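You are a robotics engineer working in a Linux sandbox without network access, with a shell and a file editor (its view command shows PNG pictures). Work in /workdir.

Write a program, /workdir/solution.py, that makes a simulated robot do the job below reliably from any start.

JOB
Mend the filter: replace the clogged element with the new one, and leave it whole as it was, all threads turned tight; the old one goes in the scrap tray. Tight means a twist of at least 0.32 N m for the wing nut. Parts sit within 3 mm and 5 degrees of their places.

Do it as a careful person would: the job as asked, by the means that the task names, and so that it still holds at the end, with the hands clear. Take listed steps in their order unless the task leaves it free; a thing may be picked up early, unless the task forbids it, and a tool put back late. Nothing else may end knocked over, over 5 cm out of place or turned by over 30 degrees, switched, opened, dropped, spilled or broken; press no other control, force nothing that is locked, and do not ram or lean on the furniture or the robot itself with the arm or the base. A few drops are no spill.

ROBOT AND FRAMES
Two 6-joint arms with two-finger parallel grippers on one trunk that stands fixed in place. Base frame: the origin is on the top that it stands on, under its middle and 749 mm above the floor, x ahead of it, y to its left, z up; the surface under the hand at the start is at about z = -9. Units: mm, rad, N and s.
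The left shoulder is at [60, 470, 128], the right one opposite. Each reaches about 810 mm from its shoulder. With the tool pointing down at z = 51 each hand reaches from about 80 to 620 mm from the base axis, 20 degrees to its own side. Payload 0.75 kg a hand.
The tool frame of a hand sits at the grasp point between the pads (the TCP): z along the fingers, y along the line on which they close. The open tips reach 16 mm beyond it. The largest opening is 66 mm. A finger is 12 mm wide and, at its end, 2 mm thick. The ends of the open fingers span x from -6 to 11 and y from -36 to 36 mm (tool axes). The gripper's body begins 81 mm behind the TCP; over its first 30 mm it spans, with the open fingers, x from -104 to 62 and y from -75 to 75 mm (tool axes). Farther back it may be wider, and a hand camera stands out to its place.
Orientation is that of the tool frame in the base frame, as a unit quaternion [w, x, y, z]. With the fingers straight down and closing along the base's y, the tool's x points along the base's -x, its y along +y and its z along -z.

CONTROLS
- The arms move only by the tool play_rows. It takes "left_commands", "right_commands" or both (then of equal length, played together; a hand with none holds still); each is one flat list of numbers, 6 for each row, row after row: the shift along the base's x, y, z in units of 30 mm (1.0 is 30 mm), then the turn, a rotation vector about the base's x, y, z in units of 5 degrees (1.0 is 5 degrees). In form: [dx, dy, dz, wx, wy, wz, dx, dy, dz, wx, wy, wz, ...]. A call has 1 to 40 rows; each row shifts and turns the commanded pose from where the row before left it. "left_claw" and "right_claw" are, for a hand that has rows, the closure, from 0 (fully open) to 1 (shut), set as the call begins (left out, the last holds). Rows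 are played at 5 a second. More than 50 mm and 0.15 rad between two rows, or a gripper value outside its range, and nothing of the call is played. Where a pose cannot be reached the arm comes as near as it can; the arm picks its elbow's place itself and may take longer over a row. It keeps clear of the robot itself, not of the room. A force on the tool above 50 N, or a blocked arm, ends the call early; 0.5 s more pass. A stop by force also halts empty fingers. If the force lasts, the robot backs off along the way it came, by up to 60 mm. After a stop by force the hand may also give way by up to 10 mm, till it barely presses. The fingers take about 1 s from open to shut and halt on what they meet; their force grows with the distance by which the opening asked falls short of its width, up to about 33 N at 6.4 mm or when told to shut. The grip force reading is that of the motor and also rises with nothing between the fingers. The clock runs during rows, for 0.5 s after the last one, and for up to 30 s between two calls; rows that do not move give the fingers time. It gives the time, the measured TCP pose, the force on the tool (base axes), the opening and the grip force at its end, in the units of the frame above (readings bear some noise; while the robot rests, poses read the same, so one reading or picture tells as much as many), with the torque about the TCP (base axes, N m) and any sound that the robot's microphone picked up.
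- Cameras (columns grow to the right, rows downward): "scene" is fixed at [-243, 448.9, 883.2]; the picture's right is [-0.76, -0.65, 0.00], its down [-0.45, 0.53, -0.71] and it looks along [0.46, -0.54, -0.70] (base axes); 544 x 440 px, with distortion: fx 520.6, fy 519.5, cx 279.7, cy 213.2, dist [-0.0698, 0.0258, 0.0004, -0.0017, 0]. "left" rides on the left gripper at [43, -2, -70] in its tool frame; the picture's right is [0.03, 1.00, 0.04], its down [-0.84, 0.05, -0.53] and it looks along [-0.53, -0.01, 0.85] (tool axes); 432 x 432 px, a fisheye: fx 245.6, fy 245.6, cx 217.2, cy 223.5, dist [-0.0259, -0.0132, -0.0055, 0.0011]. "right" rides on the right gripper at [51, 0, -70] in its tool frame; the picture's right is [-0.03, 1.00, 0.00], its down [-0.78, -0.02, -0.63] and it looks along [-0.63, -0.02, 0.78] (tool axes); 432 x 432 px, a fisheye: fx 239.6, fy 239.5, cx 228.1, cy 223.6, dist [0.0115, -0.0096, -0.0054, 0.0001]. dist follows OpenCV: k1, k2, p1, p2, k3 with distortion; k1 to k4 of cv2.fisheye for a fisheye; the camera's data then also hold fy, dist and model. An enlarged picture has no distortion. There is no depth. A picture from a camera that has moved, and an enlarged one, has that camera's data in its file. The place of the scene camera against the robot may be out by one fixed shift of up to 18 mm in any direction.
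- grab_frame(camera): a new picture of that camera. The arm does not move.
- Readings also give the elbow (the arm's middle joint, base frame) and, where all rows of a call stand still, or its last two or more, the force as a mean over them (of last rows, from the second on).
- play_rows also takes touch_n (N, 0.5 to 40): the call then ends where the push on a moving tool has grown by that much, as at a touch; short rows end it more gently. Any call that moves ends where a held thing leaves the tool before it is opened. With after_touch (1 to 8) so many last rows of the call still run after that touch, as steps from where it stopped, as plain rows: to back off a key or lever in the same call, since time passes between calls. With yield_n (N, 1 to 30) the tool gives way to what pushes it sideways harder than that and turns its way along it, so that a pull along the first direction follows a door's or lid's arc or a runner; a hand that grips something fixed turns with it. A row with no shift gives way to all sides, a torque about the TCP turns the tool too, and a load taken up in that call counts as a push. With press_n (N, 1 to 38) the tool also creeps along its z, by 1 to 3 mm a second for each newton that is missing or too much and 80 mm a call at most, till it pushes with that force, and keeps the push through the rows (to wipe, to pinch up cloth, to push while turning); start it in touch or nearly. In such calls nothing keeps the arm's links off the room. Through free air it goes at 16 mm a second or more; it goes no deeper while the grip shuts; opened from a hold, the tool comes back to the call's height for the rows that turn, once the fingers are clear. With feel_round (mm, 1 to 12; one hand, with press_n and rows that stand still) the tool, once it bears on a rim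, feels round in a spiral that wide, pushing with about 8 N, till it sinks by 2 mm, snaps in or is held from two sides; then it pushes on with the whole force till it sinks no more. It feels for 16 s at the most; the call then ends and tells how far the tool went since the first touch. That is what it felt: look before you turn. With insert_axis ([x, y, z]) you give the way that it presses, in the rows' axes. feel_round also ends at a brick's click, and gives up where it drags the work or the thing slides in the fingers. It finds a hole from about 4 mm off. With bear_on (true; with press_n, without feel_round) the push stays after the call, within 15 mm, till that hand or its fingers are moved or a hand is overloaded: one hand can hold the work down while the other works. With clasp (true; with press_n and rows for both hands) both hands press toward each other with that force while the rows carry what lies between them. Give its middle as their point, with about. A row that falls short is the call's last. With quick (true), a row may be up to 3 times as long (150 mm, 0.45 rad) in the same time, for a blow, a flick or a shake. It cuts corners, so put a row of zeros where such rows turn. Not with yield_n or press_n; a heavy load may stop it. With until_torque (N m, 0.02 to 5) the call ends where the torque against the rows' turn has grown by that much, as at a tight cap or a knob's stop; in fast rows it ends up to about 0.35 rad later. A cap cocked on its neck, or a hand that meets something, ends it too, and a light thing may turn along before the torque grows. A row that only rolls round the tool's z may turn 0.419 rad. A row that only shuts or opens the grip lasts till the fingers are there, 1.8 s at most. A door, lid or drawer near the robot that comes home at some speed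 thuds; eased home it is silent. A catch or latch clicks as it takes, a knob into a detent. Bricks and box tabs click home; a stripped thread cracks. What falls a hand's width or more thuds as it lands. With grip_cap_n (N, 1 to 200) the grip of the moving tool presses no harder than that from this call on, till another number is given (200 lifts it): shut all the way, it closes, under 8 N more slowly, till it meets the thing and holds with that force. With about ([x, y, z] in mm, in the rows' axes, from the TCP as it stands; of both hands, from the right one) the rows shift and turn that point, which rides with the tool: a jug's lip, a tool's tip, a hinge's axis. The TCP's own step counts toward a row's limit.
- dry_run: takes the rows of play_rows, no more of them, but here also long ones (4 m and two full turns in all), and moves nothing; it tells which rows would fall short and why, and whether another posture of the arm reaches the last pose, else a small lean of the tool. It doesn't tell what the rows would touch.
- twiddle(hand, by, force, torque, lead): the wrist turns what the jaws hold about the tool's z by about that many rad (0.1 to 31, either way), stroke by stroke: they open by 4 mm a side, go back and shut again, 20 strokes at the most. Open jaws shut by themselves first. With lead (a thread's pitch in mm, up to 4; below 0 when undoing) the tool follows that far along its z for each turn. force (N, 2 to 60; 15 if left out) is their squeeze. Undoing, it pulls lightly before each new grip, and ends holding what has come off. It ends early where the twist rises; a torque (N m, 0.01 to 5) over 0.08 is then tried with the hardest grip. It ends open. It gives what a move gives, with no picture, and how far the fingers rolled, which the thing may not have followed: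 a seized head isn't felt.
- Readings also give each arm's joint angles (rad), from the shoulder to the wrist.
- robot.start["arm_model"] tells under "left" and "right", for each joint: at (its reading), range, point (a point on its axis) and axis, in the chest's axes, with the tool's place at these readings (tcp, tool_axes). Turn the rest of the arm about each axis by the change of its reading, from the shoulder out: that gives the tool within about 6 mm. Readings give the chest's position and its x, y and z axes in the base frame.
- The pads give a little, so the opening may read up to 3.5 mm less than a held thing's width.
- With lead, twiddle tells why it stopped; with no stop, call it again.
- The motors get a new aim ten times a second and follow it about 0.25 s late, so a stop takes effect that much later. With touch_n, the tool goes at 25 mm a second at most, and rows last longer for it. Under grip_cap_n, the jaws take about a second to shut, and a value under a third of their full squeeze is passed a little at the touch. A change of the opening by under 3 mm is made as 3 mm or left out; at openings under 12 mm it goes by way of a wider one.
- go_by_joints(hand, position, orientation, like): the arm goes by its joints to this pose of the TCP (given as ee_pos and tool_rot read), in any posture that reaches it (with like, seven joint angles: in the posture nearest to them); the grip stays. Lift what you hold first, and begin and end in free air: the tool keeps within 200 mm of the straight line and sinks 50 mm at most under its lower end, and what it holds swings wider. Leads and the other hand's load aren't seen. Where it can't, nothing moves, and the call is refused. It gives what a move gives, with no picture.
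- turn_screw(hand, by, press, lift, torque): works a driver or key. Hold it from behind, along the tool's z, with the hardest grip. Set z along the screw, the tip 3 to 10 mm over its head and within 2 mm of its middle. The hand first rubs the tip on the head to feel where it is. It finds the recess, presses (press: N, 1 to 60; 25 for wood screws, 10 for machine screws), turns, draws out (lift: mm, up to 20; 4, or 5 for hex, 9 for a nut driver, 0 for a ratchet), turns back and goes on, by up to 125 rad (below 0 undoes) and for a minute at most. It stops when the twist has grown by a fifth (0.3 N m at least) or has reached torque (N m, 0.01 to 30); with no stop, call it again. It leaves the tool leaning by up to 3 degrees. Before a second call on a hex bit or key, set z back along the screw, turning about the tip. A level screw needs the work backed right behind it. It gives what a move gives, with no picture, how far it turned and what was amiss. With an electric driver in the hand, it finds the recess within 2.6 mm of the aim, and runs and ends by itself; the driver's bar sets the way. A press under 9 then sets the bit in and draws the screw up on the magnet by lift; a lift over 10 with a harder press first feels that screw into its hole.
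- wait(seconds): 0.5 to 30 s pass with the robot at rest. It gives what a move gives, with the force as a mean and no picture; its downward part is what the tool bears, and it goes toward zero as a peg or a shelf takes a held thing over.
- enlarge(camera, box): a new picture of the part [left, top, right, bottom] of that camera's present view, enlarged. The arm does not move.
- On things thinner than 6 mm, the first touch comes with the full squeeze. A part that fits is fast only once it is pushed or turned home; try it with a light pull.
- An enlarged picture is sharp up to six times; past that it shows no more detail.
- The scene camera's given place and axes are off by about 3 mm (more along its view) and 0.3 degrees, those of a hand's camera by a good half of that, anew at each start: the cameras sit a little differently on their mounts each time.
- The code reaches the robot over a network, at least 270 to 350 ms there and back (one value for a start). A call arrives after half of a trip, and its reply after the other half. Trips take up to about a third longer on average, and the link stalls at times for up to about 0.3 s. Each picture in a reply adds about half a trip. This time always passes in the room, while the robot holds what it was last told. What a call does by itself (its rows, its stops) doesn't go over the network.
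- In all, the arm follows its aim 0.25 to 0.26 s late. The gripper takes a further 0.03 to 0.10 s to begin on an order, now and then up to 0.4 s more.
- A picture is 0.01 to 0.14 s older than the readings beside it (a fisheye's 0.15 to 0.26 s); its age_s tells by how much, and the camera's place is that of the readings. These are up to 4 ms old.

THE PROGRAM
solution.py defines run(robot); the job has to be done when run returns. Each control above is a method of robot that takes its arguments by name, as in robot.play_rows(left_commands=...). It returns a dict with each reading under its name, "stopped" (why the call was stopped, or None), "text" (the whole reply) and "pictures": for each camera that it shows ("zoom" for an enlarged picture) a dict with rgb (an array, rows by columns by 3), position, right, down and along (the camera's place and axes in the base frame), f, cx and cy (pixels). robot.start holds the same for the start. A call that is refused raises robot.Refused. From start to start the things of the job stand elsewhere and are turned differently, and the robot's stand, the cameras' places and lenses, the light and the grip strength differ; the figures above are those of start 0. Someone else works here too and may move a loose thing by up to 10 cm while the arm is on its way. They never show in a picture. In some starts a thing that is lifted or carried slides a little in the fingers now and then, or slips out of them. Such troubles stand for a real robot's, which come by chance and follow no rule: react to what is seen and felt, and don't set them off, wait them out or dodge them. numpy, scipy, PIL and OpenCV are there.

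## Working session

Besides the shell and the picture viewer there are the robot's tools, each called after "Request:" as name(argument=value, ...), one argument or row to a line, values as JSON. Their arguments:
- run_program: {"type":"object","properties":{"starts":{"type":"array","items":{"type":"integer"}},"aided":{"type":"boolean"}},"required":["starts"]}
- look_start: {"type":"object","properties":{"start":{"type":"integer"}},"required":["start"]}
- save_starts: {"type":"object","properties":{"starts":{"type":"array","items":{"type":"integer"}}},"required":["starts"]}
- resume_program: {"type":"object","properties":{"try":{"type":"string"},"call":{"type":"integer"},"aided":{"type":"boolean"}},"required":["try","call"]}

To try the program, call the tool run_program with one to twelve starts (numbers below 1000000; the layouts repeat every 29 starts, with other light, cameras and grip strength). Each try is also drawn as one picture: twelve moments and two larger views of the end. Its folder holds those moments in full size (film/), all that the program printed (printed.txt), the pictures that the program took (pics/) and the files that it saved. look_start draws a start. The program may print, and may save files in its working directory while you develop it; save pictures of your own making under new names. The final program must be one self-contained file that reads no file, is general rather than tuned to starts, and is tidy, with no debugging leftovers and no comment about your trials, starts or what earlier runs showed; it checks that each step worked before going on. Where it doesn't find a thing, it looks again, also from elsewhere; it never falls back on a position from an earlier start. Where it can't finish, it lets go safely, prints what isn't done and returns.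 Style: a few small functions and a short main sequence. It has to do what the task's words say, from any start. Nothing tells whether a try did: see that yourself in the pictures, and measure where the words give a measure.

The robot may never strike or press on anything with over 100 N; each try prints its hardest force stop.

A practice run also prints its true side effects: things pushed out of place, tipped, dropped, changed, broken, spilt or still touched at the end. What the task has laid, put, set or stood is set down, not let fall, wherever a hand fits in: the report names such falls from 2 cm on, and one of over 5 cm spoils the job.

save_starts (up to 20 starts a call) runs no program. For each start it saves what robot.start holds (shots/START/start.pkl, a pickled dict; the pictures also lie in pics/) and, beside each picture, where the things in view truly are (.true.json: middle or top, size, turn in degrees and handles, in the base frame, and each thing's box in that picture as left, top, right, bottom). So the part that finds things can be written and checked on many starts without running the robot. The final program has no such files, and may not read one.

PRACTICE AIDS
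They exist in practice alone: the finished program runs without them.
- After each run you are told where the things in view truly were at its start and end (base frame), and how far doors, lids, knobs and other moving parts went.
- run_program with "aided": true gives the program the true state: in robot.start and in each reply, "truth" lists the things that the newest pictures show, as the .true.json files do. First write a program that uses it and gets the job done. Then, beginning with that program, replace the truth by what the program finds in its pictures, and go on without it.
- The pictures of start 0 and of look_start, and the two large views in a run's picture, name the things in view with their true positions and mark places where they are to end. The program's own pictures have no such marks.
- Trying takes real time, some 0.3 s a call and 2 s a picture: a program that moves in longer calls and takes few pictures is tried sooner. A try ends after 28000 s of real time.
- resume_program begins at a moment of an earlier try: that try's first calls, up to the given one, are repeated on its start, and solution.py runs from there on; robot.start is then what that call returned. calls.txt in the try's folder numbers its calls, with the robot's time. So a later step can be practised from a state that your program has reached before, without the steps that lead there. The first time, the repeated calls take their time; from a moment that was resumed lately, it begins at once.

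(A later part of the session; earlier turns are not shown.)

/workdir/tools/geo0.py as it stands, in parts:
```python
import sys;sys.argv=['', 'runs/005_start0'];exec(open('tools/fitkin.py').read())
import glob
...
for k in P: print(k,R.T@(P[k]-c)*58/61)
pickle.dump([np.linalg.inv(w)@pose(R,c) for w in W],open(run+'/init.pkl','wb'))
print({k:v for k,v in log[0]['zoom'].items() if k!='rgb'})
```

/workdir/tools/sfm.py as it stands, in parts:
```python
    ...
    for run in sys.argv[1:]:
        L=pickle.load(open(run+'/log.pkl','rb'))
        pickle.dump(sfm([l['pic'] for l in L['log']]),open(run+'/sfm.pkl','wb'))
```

View /workdir/v/m.png

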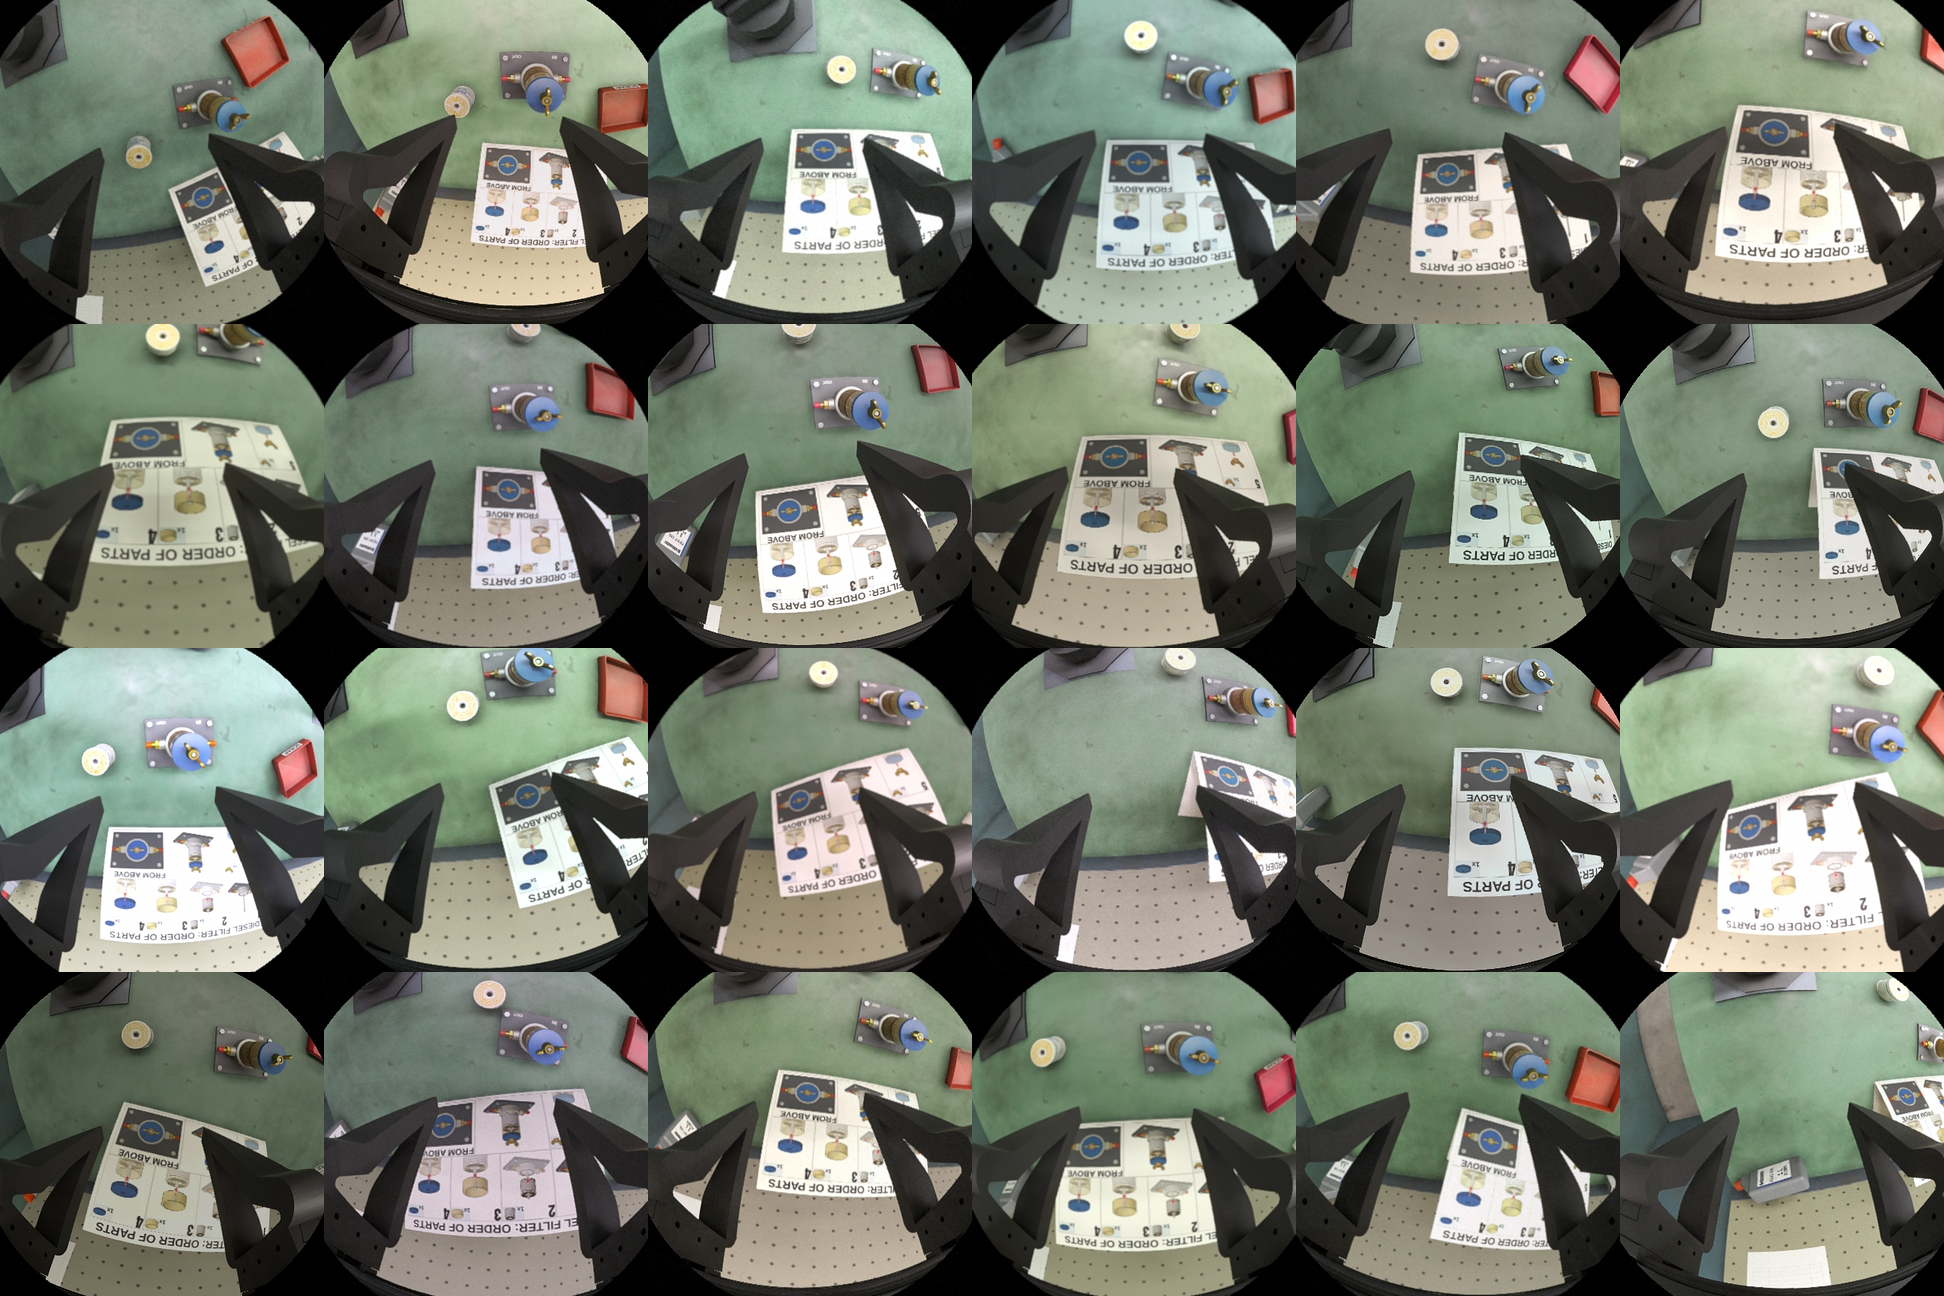

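View /workdir/v/m2.png

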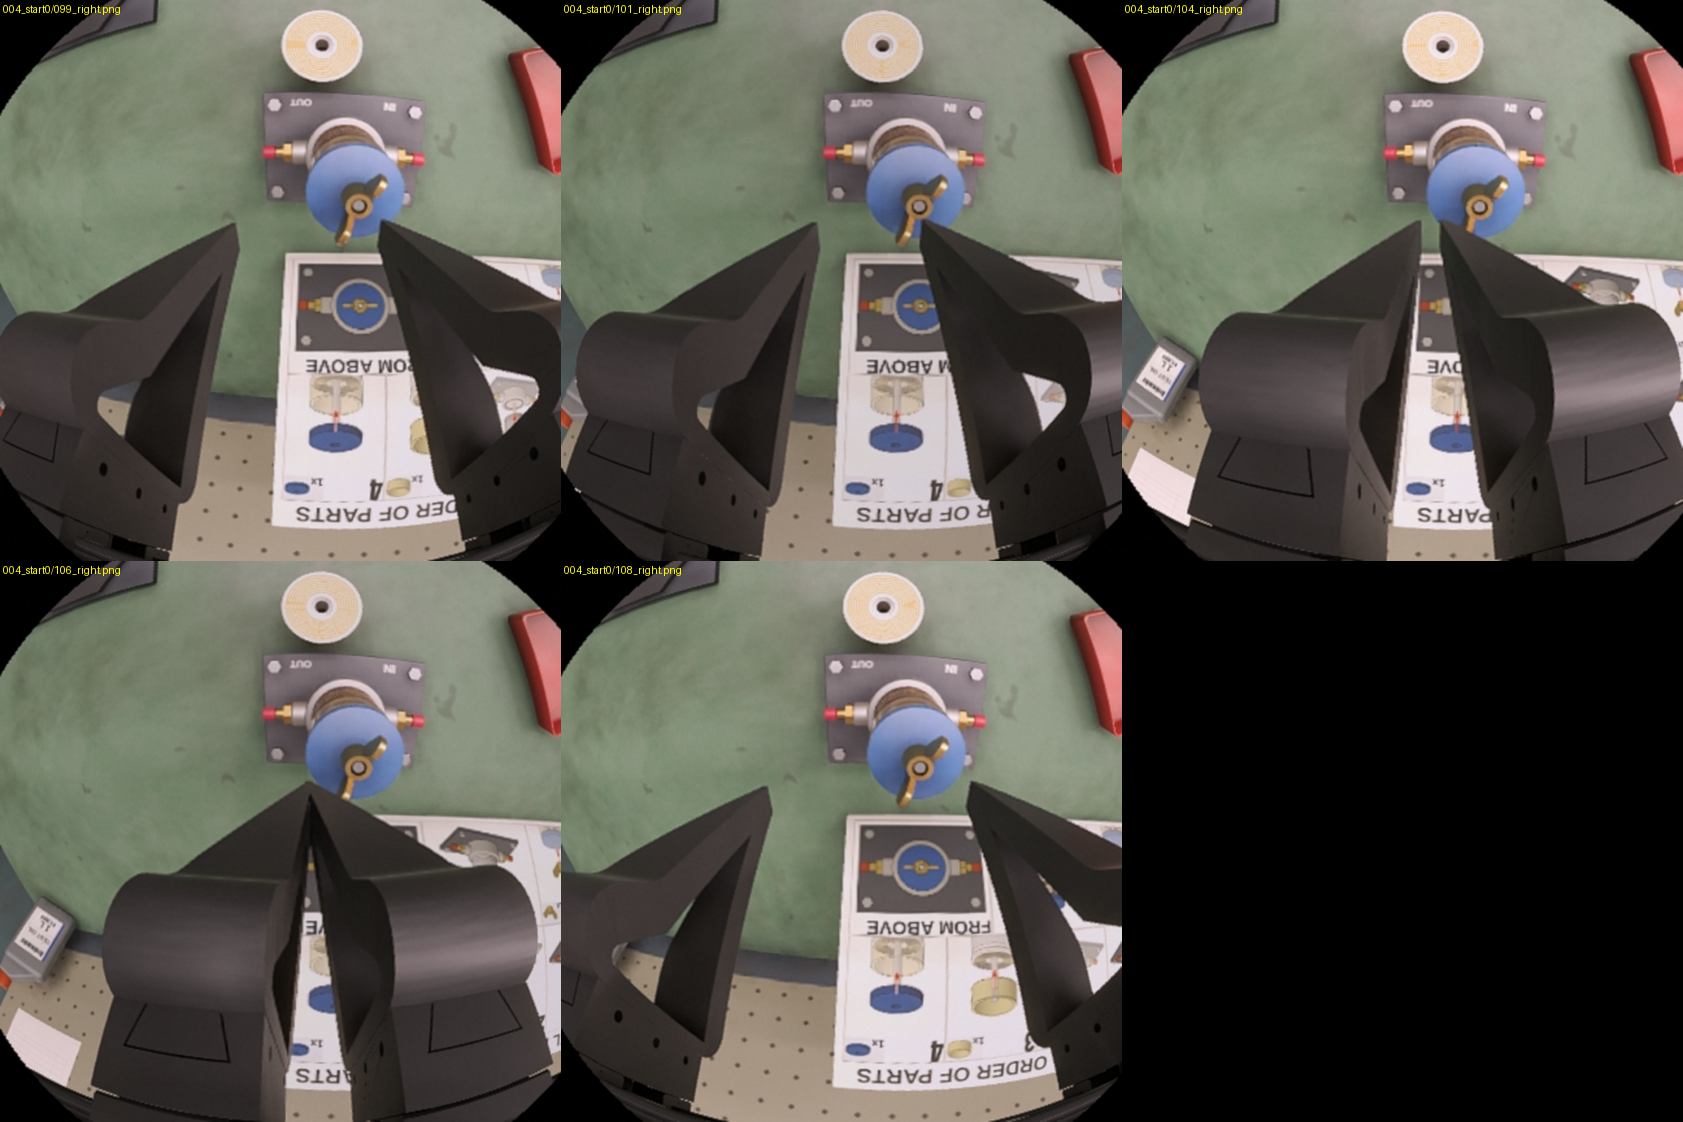

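```bash
cd /workdir
mkdir -p src; cat > src/a_geom.py <<'E'
"""Replaces the clogged element of the diesel filter. Lengths are in mm, angles in rad."""
import itertools

import cv2
import numpy as np
from scipy import ndimage
from scipy.optimize import least_squares
from scipy.spatial.transform import Rotation

X, Y, Z = np.eye(3)


class Trouble(Exception):
    """A step did not work."""


# ---------------------------------------------------------------- poses

def rot(vector):
    return Rotation.from_rotvec(vector).as_matrix()


def rotvec(matrix):
    return Rotation.from_matrix(matrix).as_rotvec()


def pose(place=(0, 0, 0), axes=np.eye(3)):
    result = np.eye(4)
    result[:3, :3], result[:3, 3] = axes, place
    return result


def axes_pose(place, axes):
    """The pose with the given, slightly rounded, x, y and z axes."""
    return pose(place, Rotation.from_matrix(np.transpose(axes)).as_matrix())


def turn(vector):
    return pose(axes=rot(vector))


def step_pose(step):
    return pose(step[:3], rot(step[3:6]))


def step_of(change):
    return np.r_[change[:3, 3], rotvec(change[:3, :3])]


def raised(frame, height):
    return pose(Z * height) @ frame


def apply(frame, points):
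    return np.asarray(points) @ frame[:3, :3].T + frame[:3, 3]


def norm(vectors):
    return np.linalg.norm(vectors, axis=-1)


def unit(vectors):
    return vectors / np.maximum(norm(vectors), 1e-9)[..., None]


def wrap(angle, period=2 * np.pi):
    return (angle + period / 2) % period - period / 2


inv = np.linalg.inv
E
cat > src/b_view.py <<'E'


# ---------------------------------------------------------------- pictures

class View:
    """A picture with its lens and the pose of its camera."""

    def __init__(self, picture):
        self.lens = picture
        self.image = cv2.GaussianBlur(np.asarray(picture["rgb"], np.float32), (0, 0), 0.7)
        self.camera = axes_pose(picture["position"], [picture[k] for k in ("right", "down", "along")])

    def project(self, points):
        lens, local = self.lens, apply(inv(self.camera), points)
        flat = local[..., :2] / np.maximum(local[..., 2:], 1e-3)
        radius = np.maximum(norm(flat), 1e-9)[..., None]
        if lens.get("model") == "fisheye":
            angle = np.arctan(radius)
            flat = flat / radius * angle * np.polyval([*lens["dist"][::-1], 1], np.minimum(angle, 1.1) ** 2)
        elif "dist" in lens:
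            flat = flat * np.polyval([lens["dist"][1], lens["dist"][0], 1], np.minimum(radius, 1) ** 2)
        return flat * [lens["f"], lens.get("fy", lens["f"])] + [lens["cx"], lens["cy"]]

    def sample(self, pixels):
        """The colours at these pixels; NaN outside the picture."""
        at = [pixels[..., 1], pixels[..., 0]]
        return np.stack([ndimage.map_coordinates(self.image[..., c], at, order=1, cval=np.nan) for c in range(3)], -1)


def edge_offsets(view, pixels, normals, tints, reach):
    """For each pixel: how far along its normal the likeliest edge lies, and how clear that is (0 to 1)."""
    steps = np.arange(-2 * reach - 2, 2 * reach + 2.1, 0.5)
    line = pixels[:, None] + steps[:, None] * normals[:, None]
    beside = (normals[:, ::-1] * [1, -1])[:, None]
    colours = np.mean([view.sample(line + k * beside) for k in (-1.5, 0, 1.5)], 0)
    fall = np.nan_to_num(colours[:, :-4] - colours[:, 4:])
    signal = np.where(tints.any(1)[:, None], np.einsum("nkc,nc->nk", fall, tints), norm(fall) / 2)
    before, middle, after = signal[:, :-2], signal[:, 1:-1], signal[:, 2:]
    peaks = (middle > before) & (middle >= after) & (middle > 2)
    places = steps[3:-3] + 0.25 * (after - before) / np.maximum(2 * middle - before - after, 1e-6) * peaks
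    best = np.argmax(peaks * np.sqrt(np.abs(middle)) * np.exp(-0.5 * (places / reach) ** 2), 1)
    best = np.arange(len(best)), best
    return places[best], peaks[best] * np.clip((middle[best] - 2) / 5, 0, 1)


def fit(view, outline, guess, slack, reach=4.0):
    """Slides an outline from its guessed pose onto the edges of the picture.

    slack: how far the guess may be off along and about its own axes; reach: how far to seek edges.
    Returns the pose, the weight matrix of that measurement and the share of the outline that was seen.
    """
    frame, stiffness = guess, np.diag(1 / np.square(slack))
    for stage in range(9):
        points, tangents, tints = outline(apply(inv(frame), view.camera[:3, 3]))
        pixels = view.project(apply(frame, points))
        normals = unit(view.project(apply(frame, points + 0.1 * tangents)) - pixels)[:, ::-1] * [-1, 1]
        slopes = np.transpose([((view.project(apply(frame @ step_pose(step), points)) - pixels) * normals).sum(1)
                               for step in np.eye(6) * 1e-4]) / 1e-4
        width = max(1.5, reach * np.median(norm(slopes[:, :3])) * 0.65 ** stage)
        offsets, clear = edge_offsets(view, pixels, normals, tints, width)
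        step = np.zeros(6)
        for _ in range(5):
            weights = clear / (1 + ((offsets - slopes @ step) / (0.7 * width)) ** 2) ** 2 / (0.5 * width) ** 2
            weight = slopes.T * weights @ slopes
            pull = slopes.T @ (weights * offsets) - stiffness @ step_of(inv(guess) @ frame)
            step = np.linalg.solve(weight + stiffness, pull)
        frame = frame @ step_pose(step)
    view.dbg = pixels, normals, offsets, clear, slopes @ step  # DEBUG
    return frame, weight, np.mean(clear * (np.abs(offsets - slopes @ step) < 1.2))
E
cat > tools/common.py <<'E'
import sys,pickle,glob,os,json
for f in sorted(glob.glob('/workdir/src/*.py')): exec(compile(open(f).read(),f,'exec'))
np.set_printoptions(precision=2,suppress=True,linewidth=190)
def draw(view,k=2,label=''):
    im=cv2.resize(np.array(view.lens['rgb']),None,fx=k,fy=k,interpolation=cv2.INTER_CUBIC)
    if hasattr(view,'dbg'):
        px,n,o,c,s=view.dbg
        for p,nn,oo,cc,ss in zip(px,n,o,c,s):
            q=(p+nn*ss+.5)*k-.5
            if np.abs(q).max()<5000: cv2.circle(im,tuple(np.round(q).astype(int)),1,(0,255,0) if cc>.3 and abs(oo-ss)<1.2 else (255,0,0),-1)
    cv2.putText(im,label,(4,14),0,.5,(255,255,0),1)
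    return im
def montage(ims,cols,out='/workdir/v/m.png'):
    h=max(i.shape[0] for i in ims);w=max(i.shape[1] for i in ims)
    W=np.zeros((h*((len(ims)+cols-1)//cols),w*cols,3),np.uint8)
    for k,i in enumerate(ims): W[h*(k//cols):h*(k//cols)+i.shape[0],w*(k%cols):w*(k%cols)+i.shape[1]]=i
    cv2.imwrite(out,W[...,::-1])
def loadpic(f):
    p=json.load(open(f[:-4]+'.json'));p['rgb']=cv2.imread(f)[...,::-1].copy();return p
E
cat > src/c_shapes.py <<'E'


# ---------------------------------------------------------------- outlines
# An outline maps the place of the eye to edge points, their tangents (the thing lies on their left)
# and tints: the mix of red, green and blue in which the thing exceeds what lies beside it.

ANY, BRIGHT, DARK = (0, 0, 0), (0.2, 0.2, 0.2), (-0.3, -0.3, -0.3)
NOT_GREEN, BLUE, WARM = (0.5, -1, 0.5), (-0.3, -0.7, 1), (0.7, 0, -0.7)


def edges(starts, ends, tint):
    return np.array([(starts + ends) / 2, unit(ends - starts), np.broadcast_to(tint, starts.shape)])


def path(corners, tint, spacing=3.0):
    sides = [np.linspace(a, b, 2 + int(norm(np.subtract(b, a)) / spacing)) for a, b in zip(corners, corners[1:])]
    return np.hstack([edges(side[:-1], side[1:], tint) for side in sides])


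def circle(radius, height, tint, count=72, centre=(0, 0)):
    angles = np.linspace(0, 2 * np.pi, count + 1)
    points = np.c_[radius * np.cos(angles), radius * np.sin(angles), 0 * angles] + [*centre, height]
    return edges(points[:-1], points[1:], tint)


def facing(rim, eye):
    """Which of the walls under a level rim the eye sees."""
    return ((eye - rim[0]) * np.cross(rim[1], Z)).sum(1) > 0


def silhouette(rim, depth, eye):
    """The outline of an upright prism: its top rim, or its foot where the wall shows."""
    rim[0, facing(rim, eye), 2] -= depth
    return rim


def unhidden(outline, eye, radius, top):
    """The part of an outline that a cylinder round the z axis does not hide."""
    points, sight = outline[0], eye - outline[0]
    nearest = -(points * sight)[:, :2].sum(1) / np.maximum(norm(sight[:, :2]) ** 2, 1e-9)
    nearest = np.clip(nearest, 0, np.maximum((top - points[:, 2]) / sight[:, 2], 0))
    return outline[:, norm((points + sight * nearest[:, None])[:, :2]) > radius]
E
cat > tools/geo1.py <<'E'
exec(open('tools/common.py').read())
run='runs/005_start0'
L=pickle.load(open(run+'/log.pkl','rb'));log=L['log'];init=pickle.load(open(run+'/init.pkl','rb'))
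G=dict(a=72.5,b=53,t=8,bx=62,by=42.3,bz=13,br=6.5,ba=0,R=36,Rz=36,ct=134,r=29)
def parts(g,eye):
    a,b,t=g['a'],g['b'],g['t']
    cs=np.array([(a,b,t),(-a,b,t),(-a,-b,t),(a,-b,t),(a,b,t)])
    pl=np.hstack([edges(s[:-1],s[1:],NOT_GREEN) for s in [np.linspace(p,q,40) for p,q in zip(cs,cs[1:])]])
    an=np.arange(7)*np.pi/3+g['ba']
    bo=np.hstack([path(np.c_[i*g['bx']+g['br']*np.cos(an),j*g['by']+g['br']*np.sin(an),0*an+g['bz']],BRIGHT,4.5) for i in(-1,1) for j in (-1,1)])
    return pl,bo,circle(g['R'],g['Rz'],BRIGHT),circle(g['r'],g['ct'],BLUE,120)
s=61/58
def outline(eye,g=None,g0=None):
    g=g or G;eye=eye/s
    out=[]
    for k,(p,p0) in enumerate(zip(parts(g,eye),parts(G,eye))):
        f=facing(p0,eye)
        if k==0: p[0,f,2]=0
        if k==3: p[0,f,2]-=14
        keep=np.ones(len(f),bool)
        if k in(1,2): keep=~f
        if k<3:
            t=p0.copy();t[2,:,0]=np.arange(len(f));keep&=np.isin(np.arange(len(f)),unhidden(t,eye,31,134)[2,:,0])
        out.append(p[:,keep])
    o=np.hstack(out);o[0]*=s;return o
# frame: camera poses in bolt frame (from sfm)
views=[]
for l,T in zip(log,init):
    v=View(l['zoom']);v.camera=pose((0,0,13*s))@turn(Y*np.radians(1.5))@inv(T);views.append(v)
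ims=[]
for i,v in enumerate(views):
    F,W,sup=fit(v,outline,np.eye(4),[10,10,10,.05,.05,.05],5)
    print(i,step_of(F)*[1,1,1,57.3,57.3,57.3],round(sup,2))
    if i in(0,12,22,28,33,34): ims.append(draw(v,1.5))
montage(ims,3)
E
python3 tools/geo1.py
```

```text
0 [ -3.93  -0.84 -10.51  -1.39   1.21   0.06] 0.58
1 [ -3.88  -0.93 -10.43  -1.47   1.23   0.06] 0.58
2 [ -3.94  -0.99 -10.46  -1.5    1.23  -0.01] 0.6
3 [ -3.93  -1.02 -10.56  -1.56   1.22   0.05] 0.61
4 [ -3.95  -0.91 -10.63  -1.48   1.23   0.09] 0.59
5 [ -3.96  -0.97 -10.55  -1.54   1.23   0.02] 0.62
6 [ -3.91  -1.04 -10.44  -1.54   1.2   -0.01] 0.61
7 [ -3.91  -1.02 -10.57  -1.51   1.21  -0.03] 0.62
8 [ -3.9   -1.11 -10.45  -1.49   1.32  -0.02] 0.61
9 [ -4.12  -0.8  -10.84  -1.55   1.26   0.07] 0.61
10 [ -4.05  -0.33 -11.46  -1.49   1.27   0.01] 0.63
11 [ -3.71   3.79 -10.16   0.66   1.07  -0.11] 0.56
12 [ -3.99  -0.78 -11.14  -1.52   1.36  -0.08] 0.67
13 [ -4.01  -0.91 -10.55  -1.4    1.17   0.04] 0.58
14 [ -4.01  -0.61 -11.43  -1.61   1.52  -0.05] 0.65
15 [ -4.02  -0.12 -11.45  -1.63   1.45   0.05] 0.6
16 [-0.46 -1.12  1.14 -0.41 -0.07 -0.13] 0.49
17 [ -3.9   -0.81 -10.66  -1.47   1.27  -0.08] 0.63
18 [-3.62  3.56 -9.68  0.67  1.04  0.  ] 0.58
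19 [  2.33   3.93 -11.5    0.57  -1.71  -0.11] 0.5
20 [  3.85   3.01 -10.97   0.18  -1.89  -2.23] 0.49
21 [-3.85 -1.98 -9.62 -1.24  1.21  0.02] 0.62
22 [-0.44  0.21  5.48 -0.49 -0.65 -0.19] 0.53
23 [  2.23  -2.34 -10.54  -1.64  -1.62  -0.17] 0.55
24 [  2.16   2.91 -11.03   1.03  -1.56  -0.3 ] 0.59
25 [  2.53  -0.8  -10.23  -1.33  -1.46  -0.25] 0.59
26 [ -2.8   -0.4  -12.47  -1.71   1.78  -0.12] 0.69
27 [ -3.17  -1.38 -11.5   -1.5    1.76  -0.37] 0.59
28 [ -4.29  -1.29 -10.82  -1.45   1.34   0.08] 0.62
29 [ -3.42  -0.6  -12.03  -1.49   1.56  -0.17] 0.66
30 [ 0.99 -0.52  1.64 -0.55 -0.25 -0.09] 0.42
31 [  2.7   -2.61 -10.29  -1.57  -1.53  -0.19] 0.6
32 [  2.03  -2.28 -11.56  -1.82  -1.86  -0.14] 0.54
33 [-3.28 -2.44 -9.37 -1.32  1.19 -0.11] 0.61
34 [-3.91 -2.07 -9.41 -1.33  1.16 -0.11] 0.63
35 [  2.06  -2.34 -11.24  -1.87  -1.79  -0.09] 0.59
36 [ -2.49  -1.05 -11.98  -1.8    1.83  -0.2 ] 0.7
37 [ -1.74   3.77 -12.18   1.11   1.81   0.18] 0.7
38 [ -2.25   3.48 -11.71   1.32   1.82   0.2 ] 0.69
39 [ -1.77   3.7  -12.1    1.17   1.8    0.18] 0.68
```

View /workdir/v/m.png

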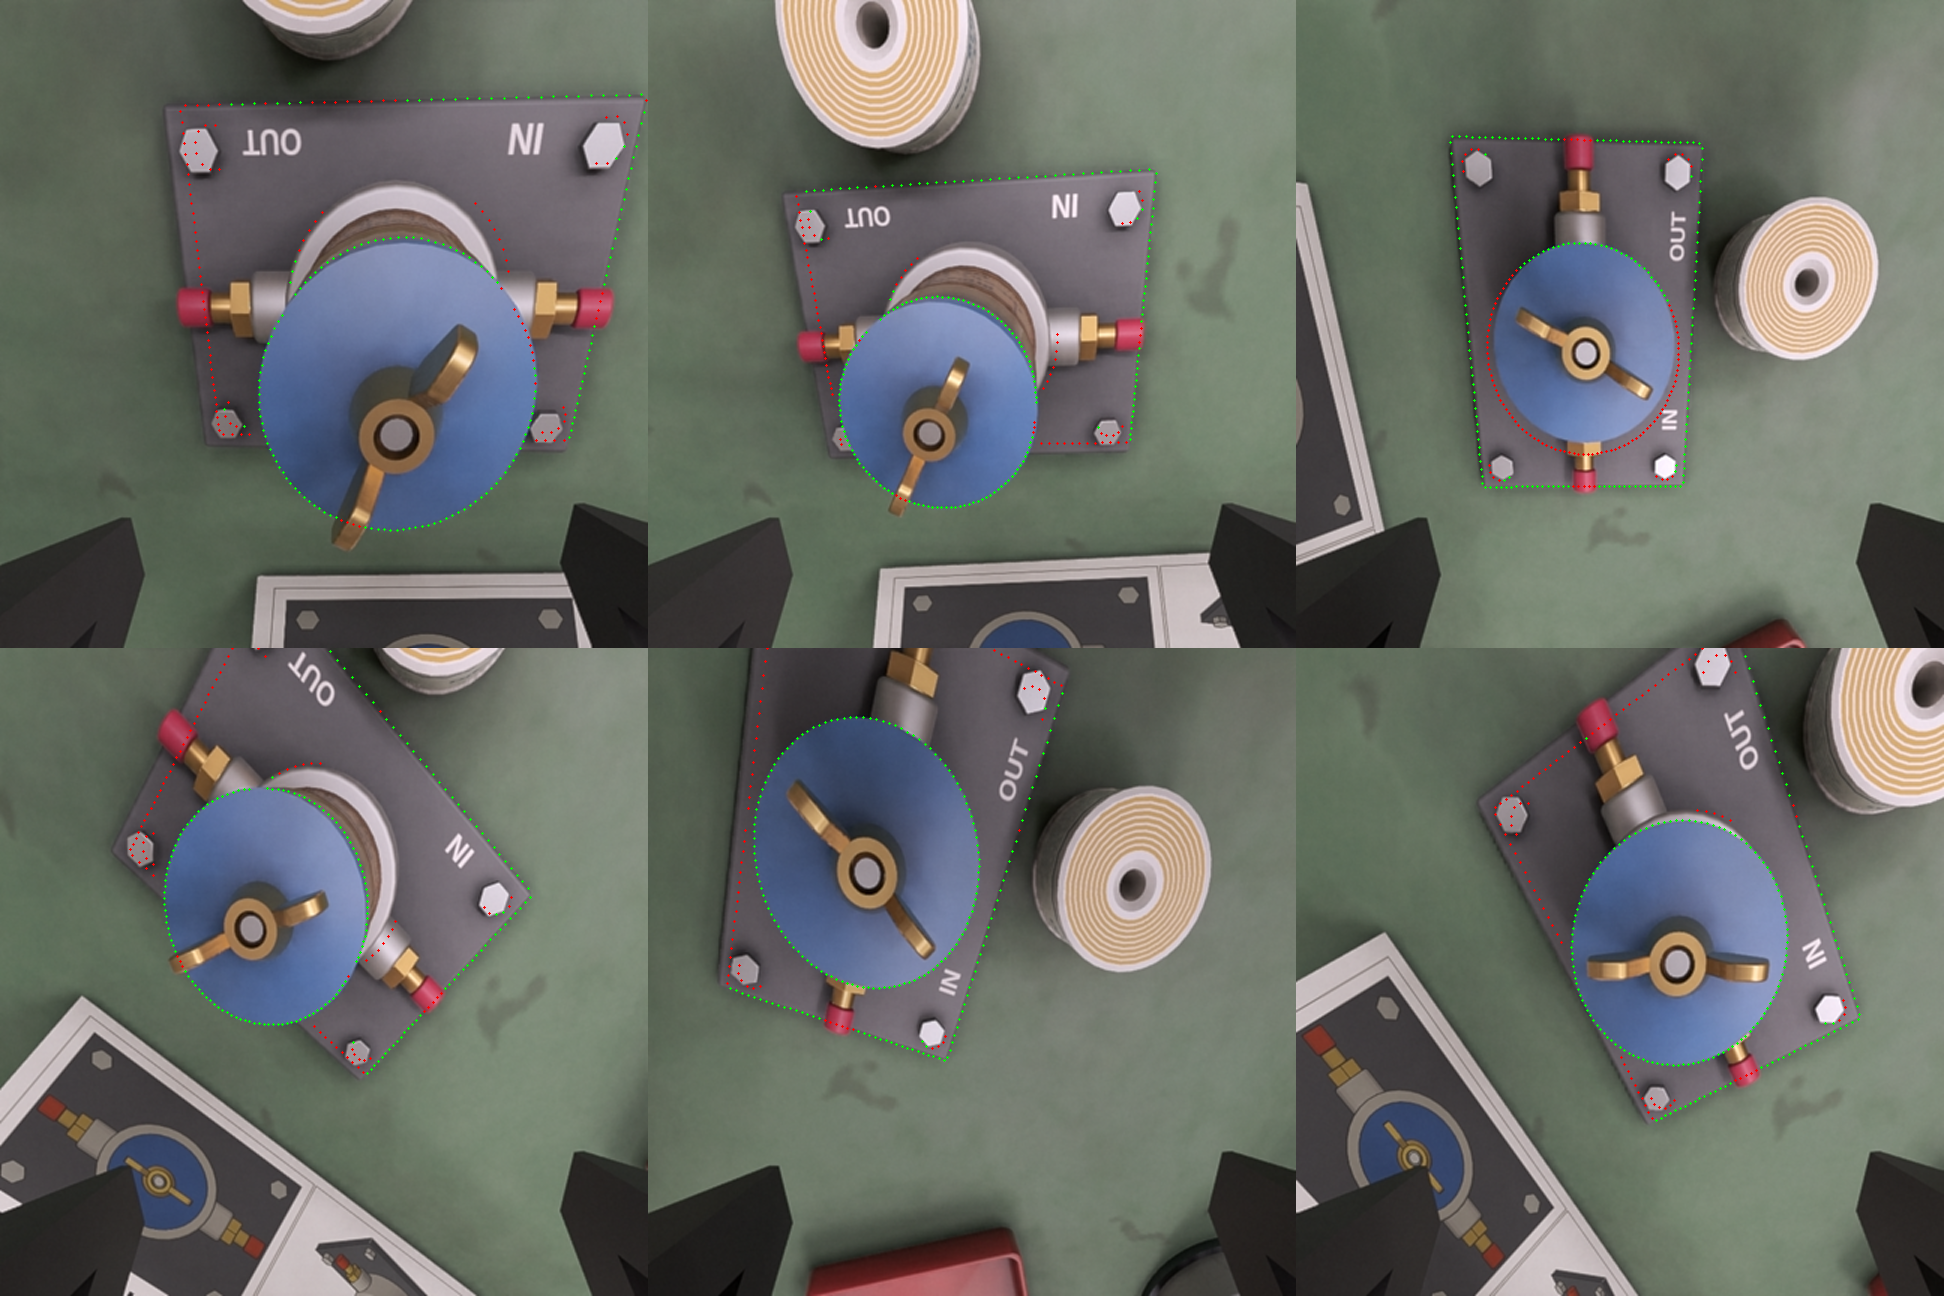

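```bash
cd /workdir; cat >> tools/common.py <<'E'
def joint(views,outl,G,keys,F,widths,shared=False,gsig=3,psig=[50,50,50,1,1,1]):
    """outl(i,eye,g) ; optimise dims G[keys] and poses F"""
    n=1 if shared else len(views);K=len(keys)
    for width in widths:
        H=np.zeros((K+6*n,)*2);b=np.zeros(K+6*n);E=[]
        for i,v in enumerate(views):
            j=0 if shared else i;fr=F[j];eye=apply(inv(fr),v.camera[:3,3])
            P,T,C=outl(i,eye,G);px=v.project(apply(fr,P));nr=unit(v.project(apply(fr,P+.1*T))-px)[:,::-1]*[-1,1]
            J=[((v.project(apply(fr,outl(i,eye,{**G,k:G[k]+1e-4})[0]))-px)*nr).sum(1) for k in keys]+[((v.project(apply(fr@step_pose(s),P))-px)*nr).sum(1) for s in np.eye(6)*1e-4]
            J=np.transpose(J)/1e-4;o,c=edge_offsets(v,px,nr,C,max(width,1.5));w=c/(1+(o/(.7*width))**2)**2
            ix=np.r_[:K,K+6*j:K+6*j+6];H[np.ix_(ix,ix)]+=J.T*w@J;b[ix]+=J.T@(w*o);E+=list(np.abs(o[c>.5]));v.dbg=px,nr,o,c,0*o
        s=np.linalg.solve(H+np.diag(1/np.square(np.r_[[gsig]*K,np.tile(psig,n)])),b)
        for k,x in zip(keys,s):G[k]+=x
        for j in range(n):F[j]=F[j]@step_pose(s[K+6*j:K+6*j+6])
    print('median px',np.median(E).round(3),{k:round(float(v),2) for k,v in G.items()})
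E
python3 - <<'E'
s=open('/workdir/tools/geo1.py').read()
s=s[:s.index('ims=[]')]+'''
F=[np.eye(4)]
o=lambda i,e,g:outline(e,g)
joint(views,o,G,['a','b','bx','by','ct','r','R'],F,[20,15,10,8,6,4,3,2,2],shared=True);print(step_of(F[0]))
joint(views,o,G,[k for k in G],F,[3,3,3,2,2,2,1,1],shared=True);print(step_of(F[0]))
F=F*40
joint(views,o,G,[k for k in G if k!='r'],F,[3,2,2,1,1,1,.7,.7,.7])
print({k:round(float(v*29/G['r']),2) for k,v in G.items()})
print(np.std([step_of(f) for f in F],0)*[1,1,1,57.3,57.3,57.3])
pickle.dump([inv(f)@v.camera for f,v in zip(F,views)],open(run+'/cams.pkl','wb'))
montage([draw(views[i],1.5) for i in (0,12,22,28,33,34)],3)
'''
open('/workdir/tools/geo1.py','w').write(s)
E
time python3 tools/geo1.py
```

```text
median px 0.478 {'a': 74.27, 'b': 54.43, 't': 8.0, 'bx': 62.71, 'by': 42.85, 'bz': 13.0, 'br': 6.5, 'ba': 0.0, 'R': 33.99, 'Rz': 36.0, 'ct': 131.3, 'r': 28.45}
[-0.78  0.81 -4.79 -0.01 -0.   -0.  ]
median px 0.434 {'a': 74.52, 'b': 54.6, 't': -0.17, 'bx': 62.65, 'by': 42.78, 'bz': 7.27, 'br': 6.21, 'ba': -0.0, 'R': 33.97, 'Rz': 30.72, 'ct': 123.94, 'r': 28.49}
[-0.82  0.96  2.77 -0.   -0.   -0.  ]
median px 0.194 {'a': 73.77, 'b': 54.12, 't': 4.44, 'bx': 62.16, 'by': 42.46, 'bz': 11.33, 'br': 6.12, 'ba': -0.01, 'R': 33.74, 'Rz': 34.96, 'ct': 125.71, 'r': 28.49}
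{'a': 75.1, 'b': 55.09, 't': 4.52, 'bx': 63.28, 'by': 43.23, 'bz': 11.53, 'br': 6.23, 'ba': -0.01, 'R': 34.35, 'Rz': 35.59, 'ct': 127.98, 'r': 29.0}
[0.51 0.37 0.84 0.19 0.25 0.06]
real	0m33.085s
user	0m32.242s
sys	0m0.308s
```

View /workdir/v/m.png

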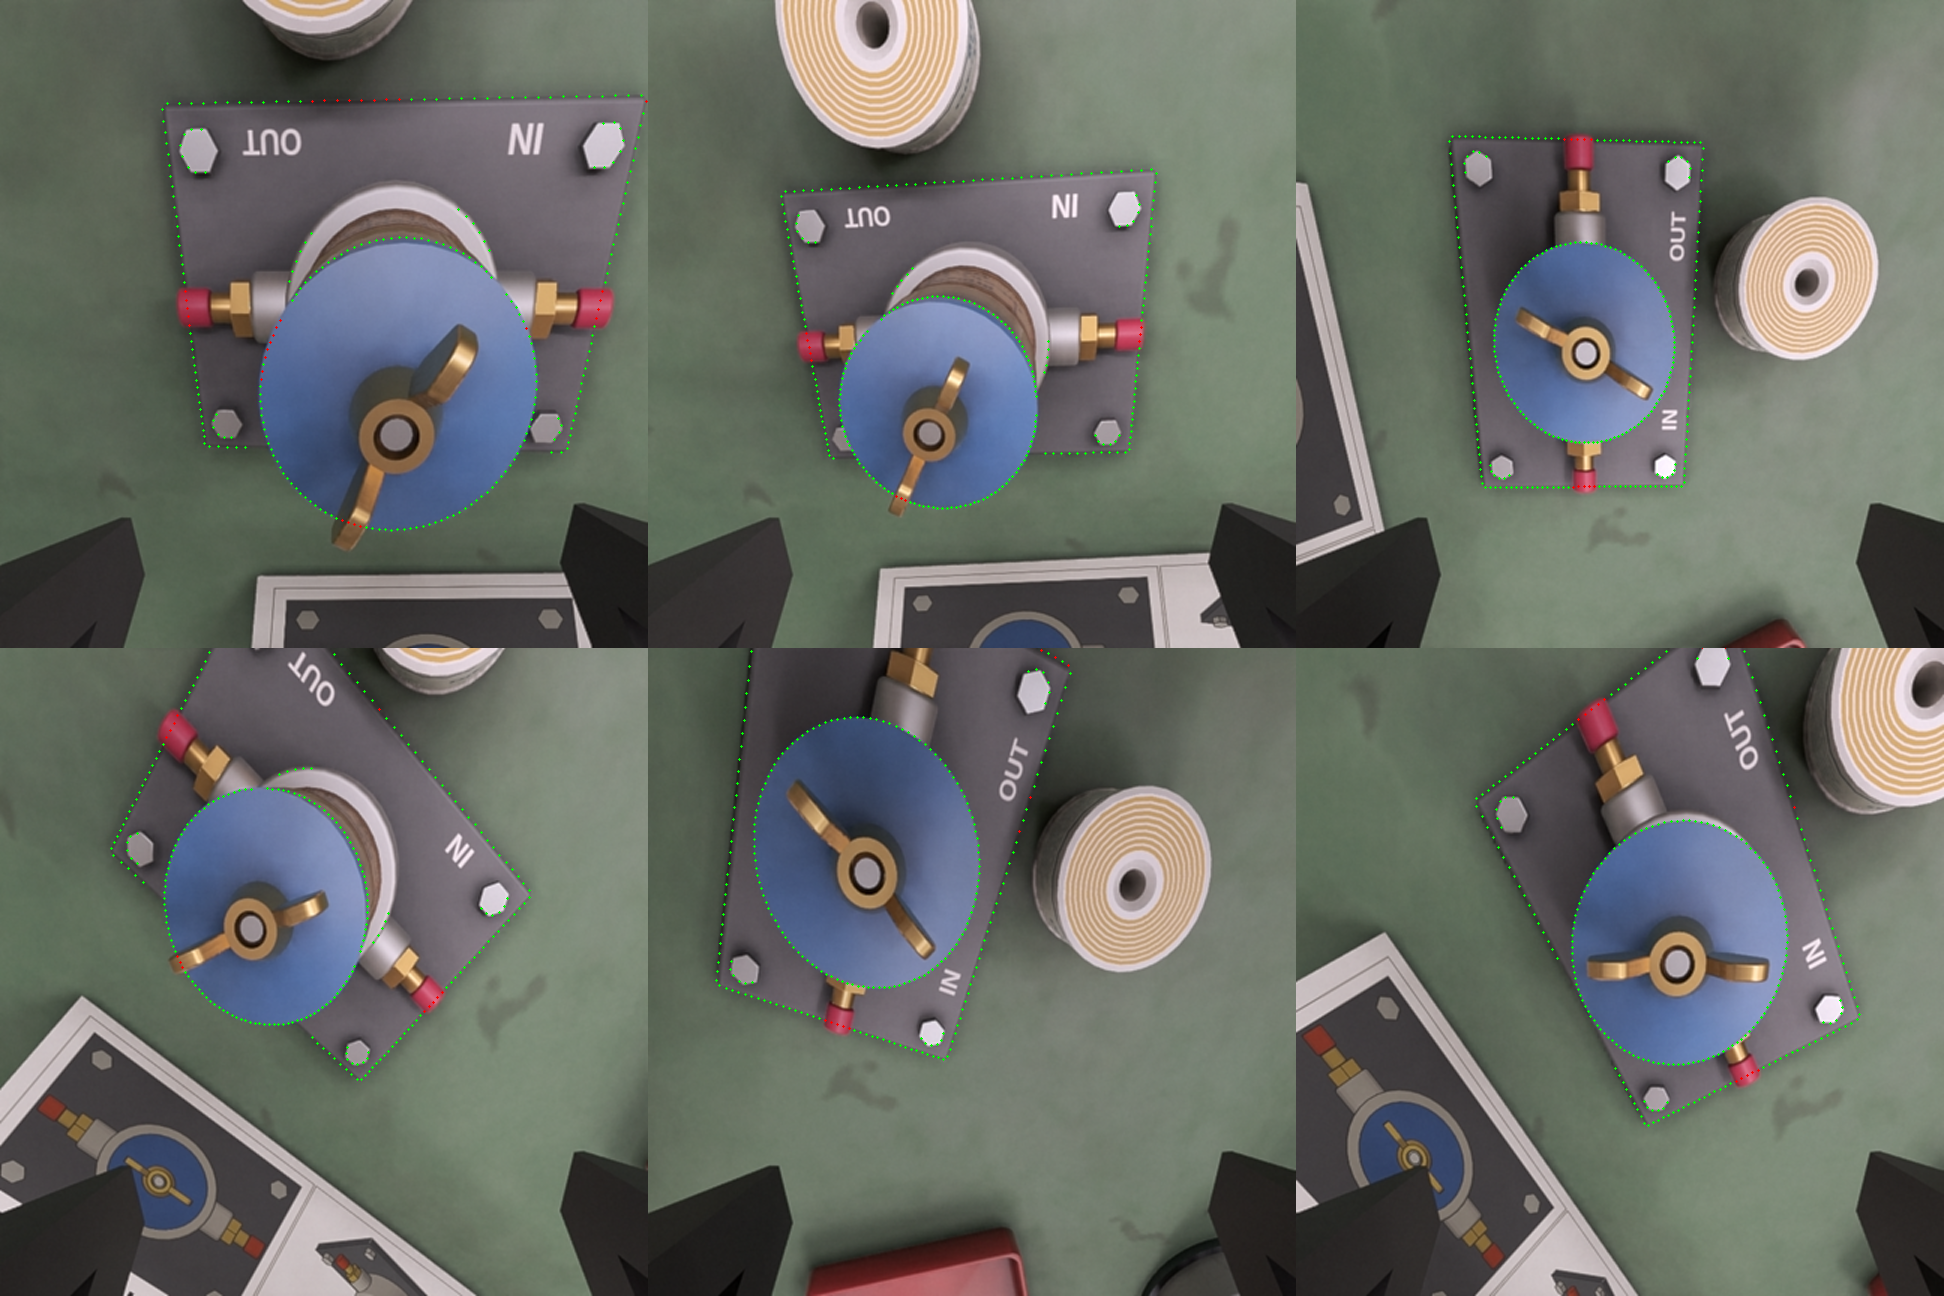

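```bash
cd /workdir; python3 - <<'E'
s=open('/workdir/tools/geo1.py').read()
s=s.replace("ct=134,r=29)","ct=134,r=29,cd=14)").replace("-=14","-=g['cd']")
s=s[:s.index('F=[np.eye(4)]')]+'''
for v,c in zip(views,pickle.load(open(run+'/cams.pkl','rb'))): v.camera=c
G.update({'a': 73.77, 'b': 54.12, 't': 4.44, 'bx': 62.16, 'by': 42.46, 'bz': 11.33, 'br': 6.12, 'ba': -0.01, 'R': 33.74, 'Rz': 34.96, 'ct': 125.71, 'r': 28.49})
o=lambda i,e,g:outline(e,g)
F=[np.eye(4)]*40
for it in range(3): joint(views,o,G,[k for k in G if k not in('ba','a')],F,[2,1,1,1,.7,.7,.7])
print({k:round(float(v*75/G['a']),2) for k,v in G.items()})
print(np.std([step_of(f) for f in F],0)*[1,1,1,57.3,57.3,57.3])
pickle.dump([inv(f)@v.camera for f,v in zip(F,views)],open(run+'/cams2.pkl','wb'))
for i in (0,12,34):
    px,n,o,c,_=views[i].dbg; print((o[-120:].reshape(-1,4).mean(1)).round(1))
montage([draw(views[i],3.5)[350:1300,300:1300] for i in (0,12)],2)
'''
open('/workdir/tools/geo2.py','w').write(s)
E
time python3 tools/geo2.py
```

```text
median px 0.097 {'a': 73.77, 'b': 54.1, 't': 3.19, 'bx': 62.08, 'by': 42.4, 'bz': 10.37, 'br': 6.14, 'ba': -0.01, 'R': 33.7, 'Rz': 33.88, 'ct': 125.13, 'r': 28.53, 'cd': 8.72}
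median px 0.097 {'a': 73.77, 'b': 54.1, 't': 3.18, 'bx': 62.08, 'by': 42.4, 'bz': 10.36, 'br': 6.14, 'ba': -0.01, 'R': 33.73, 'Rz': 33.54, 'ct': 125.12, 'r': 28.53, 'cd': 8.72}
median px 0.097 {'a': 73.77, 'b': 54.1, 't': 3.18, 'bx': 62.08, 'by': 42.4, 'bz': 10.36, 'br': 6.14, 'ba': -0.01, 'R': 33.73, 'Rz': 33.46, 'ct': 125.12, 'r': 28.53, 'cd': 8.72}
{'a': 75.0, 'b': 55.0, 't': 3.23, 'bx': 63.11, 'by': 43.11, 'bz': 10.53, 'br': 6.24, 'ba': -0.01, 'R': 34.3, 'Rz': 34.02, 'ct': 127.2, 'r': 29.01, 'cd': 8.86}
[0.06 0.04 0.44 0.18 0.29 0.02]
[ 0.2  0.1 -0.  -0.  -0.1  0.2 -1.6 -0.  -0.1 -0.  -0.1 -0.1  0.   0.1  0.2  0.1  0.1  0.2 -0.2 -0.3 -0.1  0.1  0.1  0.  -0.2 -0.4 -0.4  0.1  0.2  0.2]
[ 0.1  0.   0.  -0.1  0.  -1.7 -0.1 -0.1 -0.1 -0.  -0.   0.1  0.1  0.1  0.1 -0.2 -0.3  0.1  0.2  0.  -0.1  0.1  0.1 -0.2 -0.5 -0.1  0.2  0.1  0.1  0.1]
[ 0.2  0.1  0.1  0.   0.   0.1  0.2  0.2  0.1 -0.  -0.1 -0.1  0.  -0.   0.1  0.  -0.3  0.1  0.1  0.1  0.1  0.1  0.2  0.2  0.1 -0.1 -0.1 -0.2 -0.1  0. ]
real	0m27.368s
user	0m26.744s
sys	0m0.240s
```

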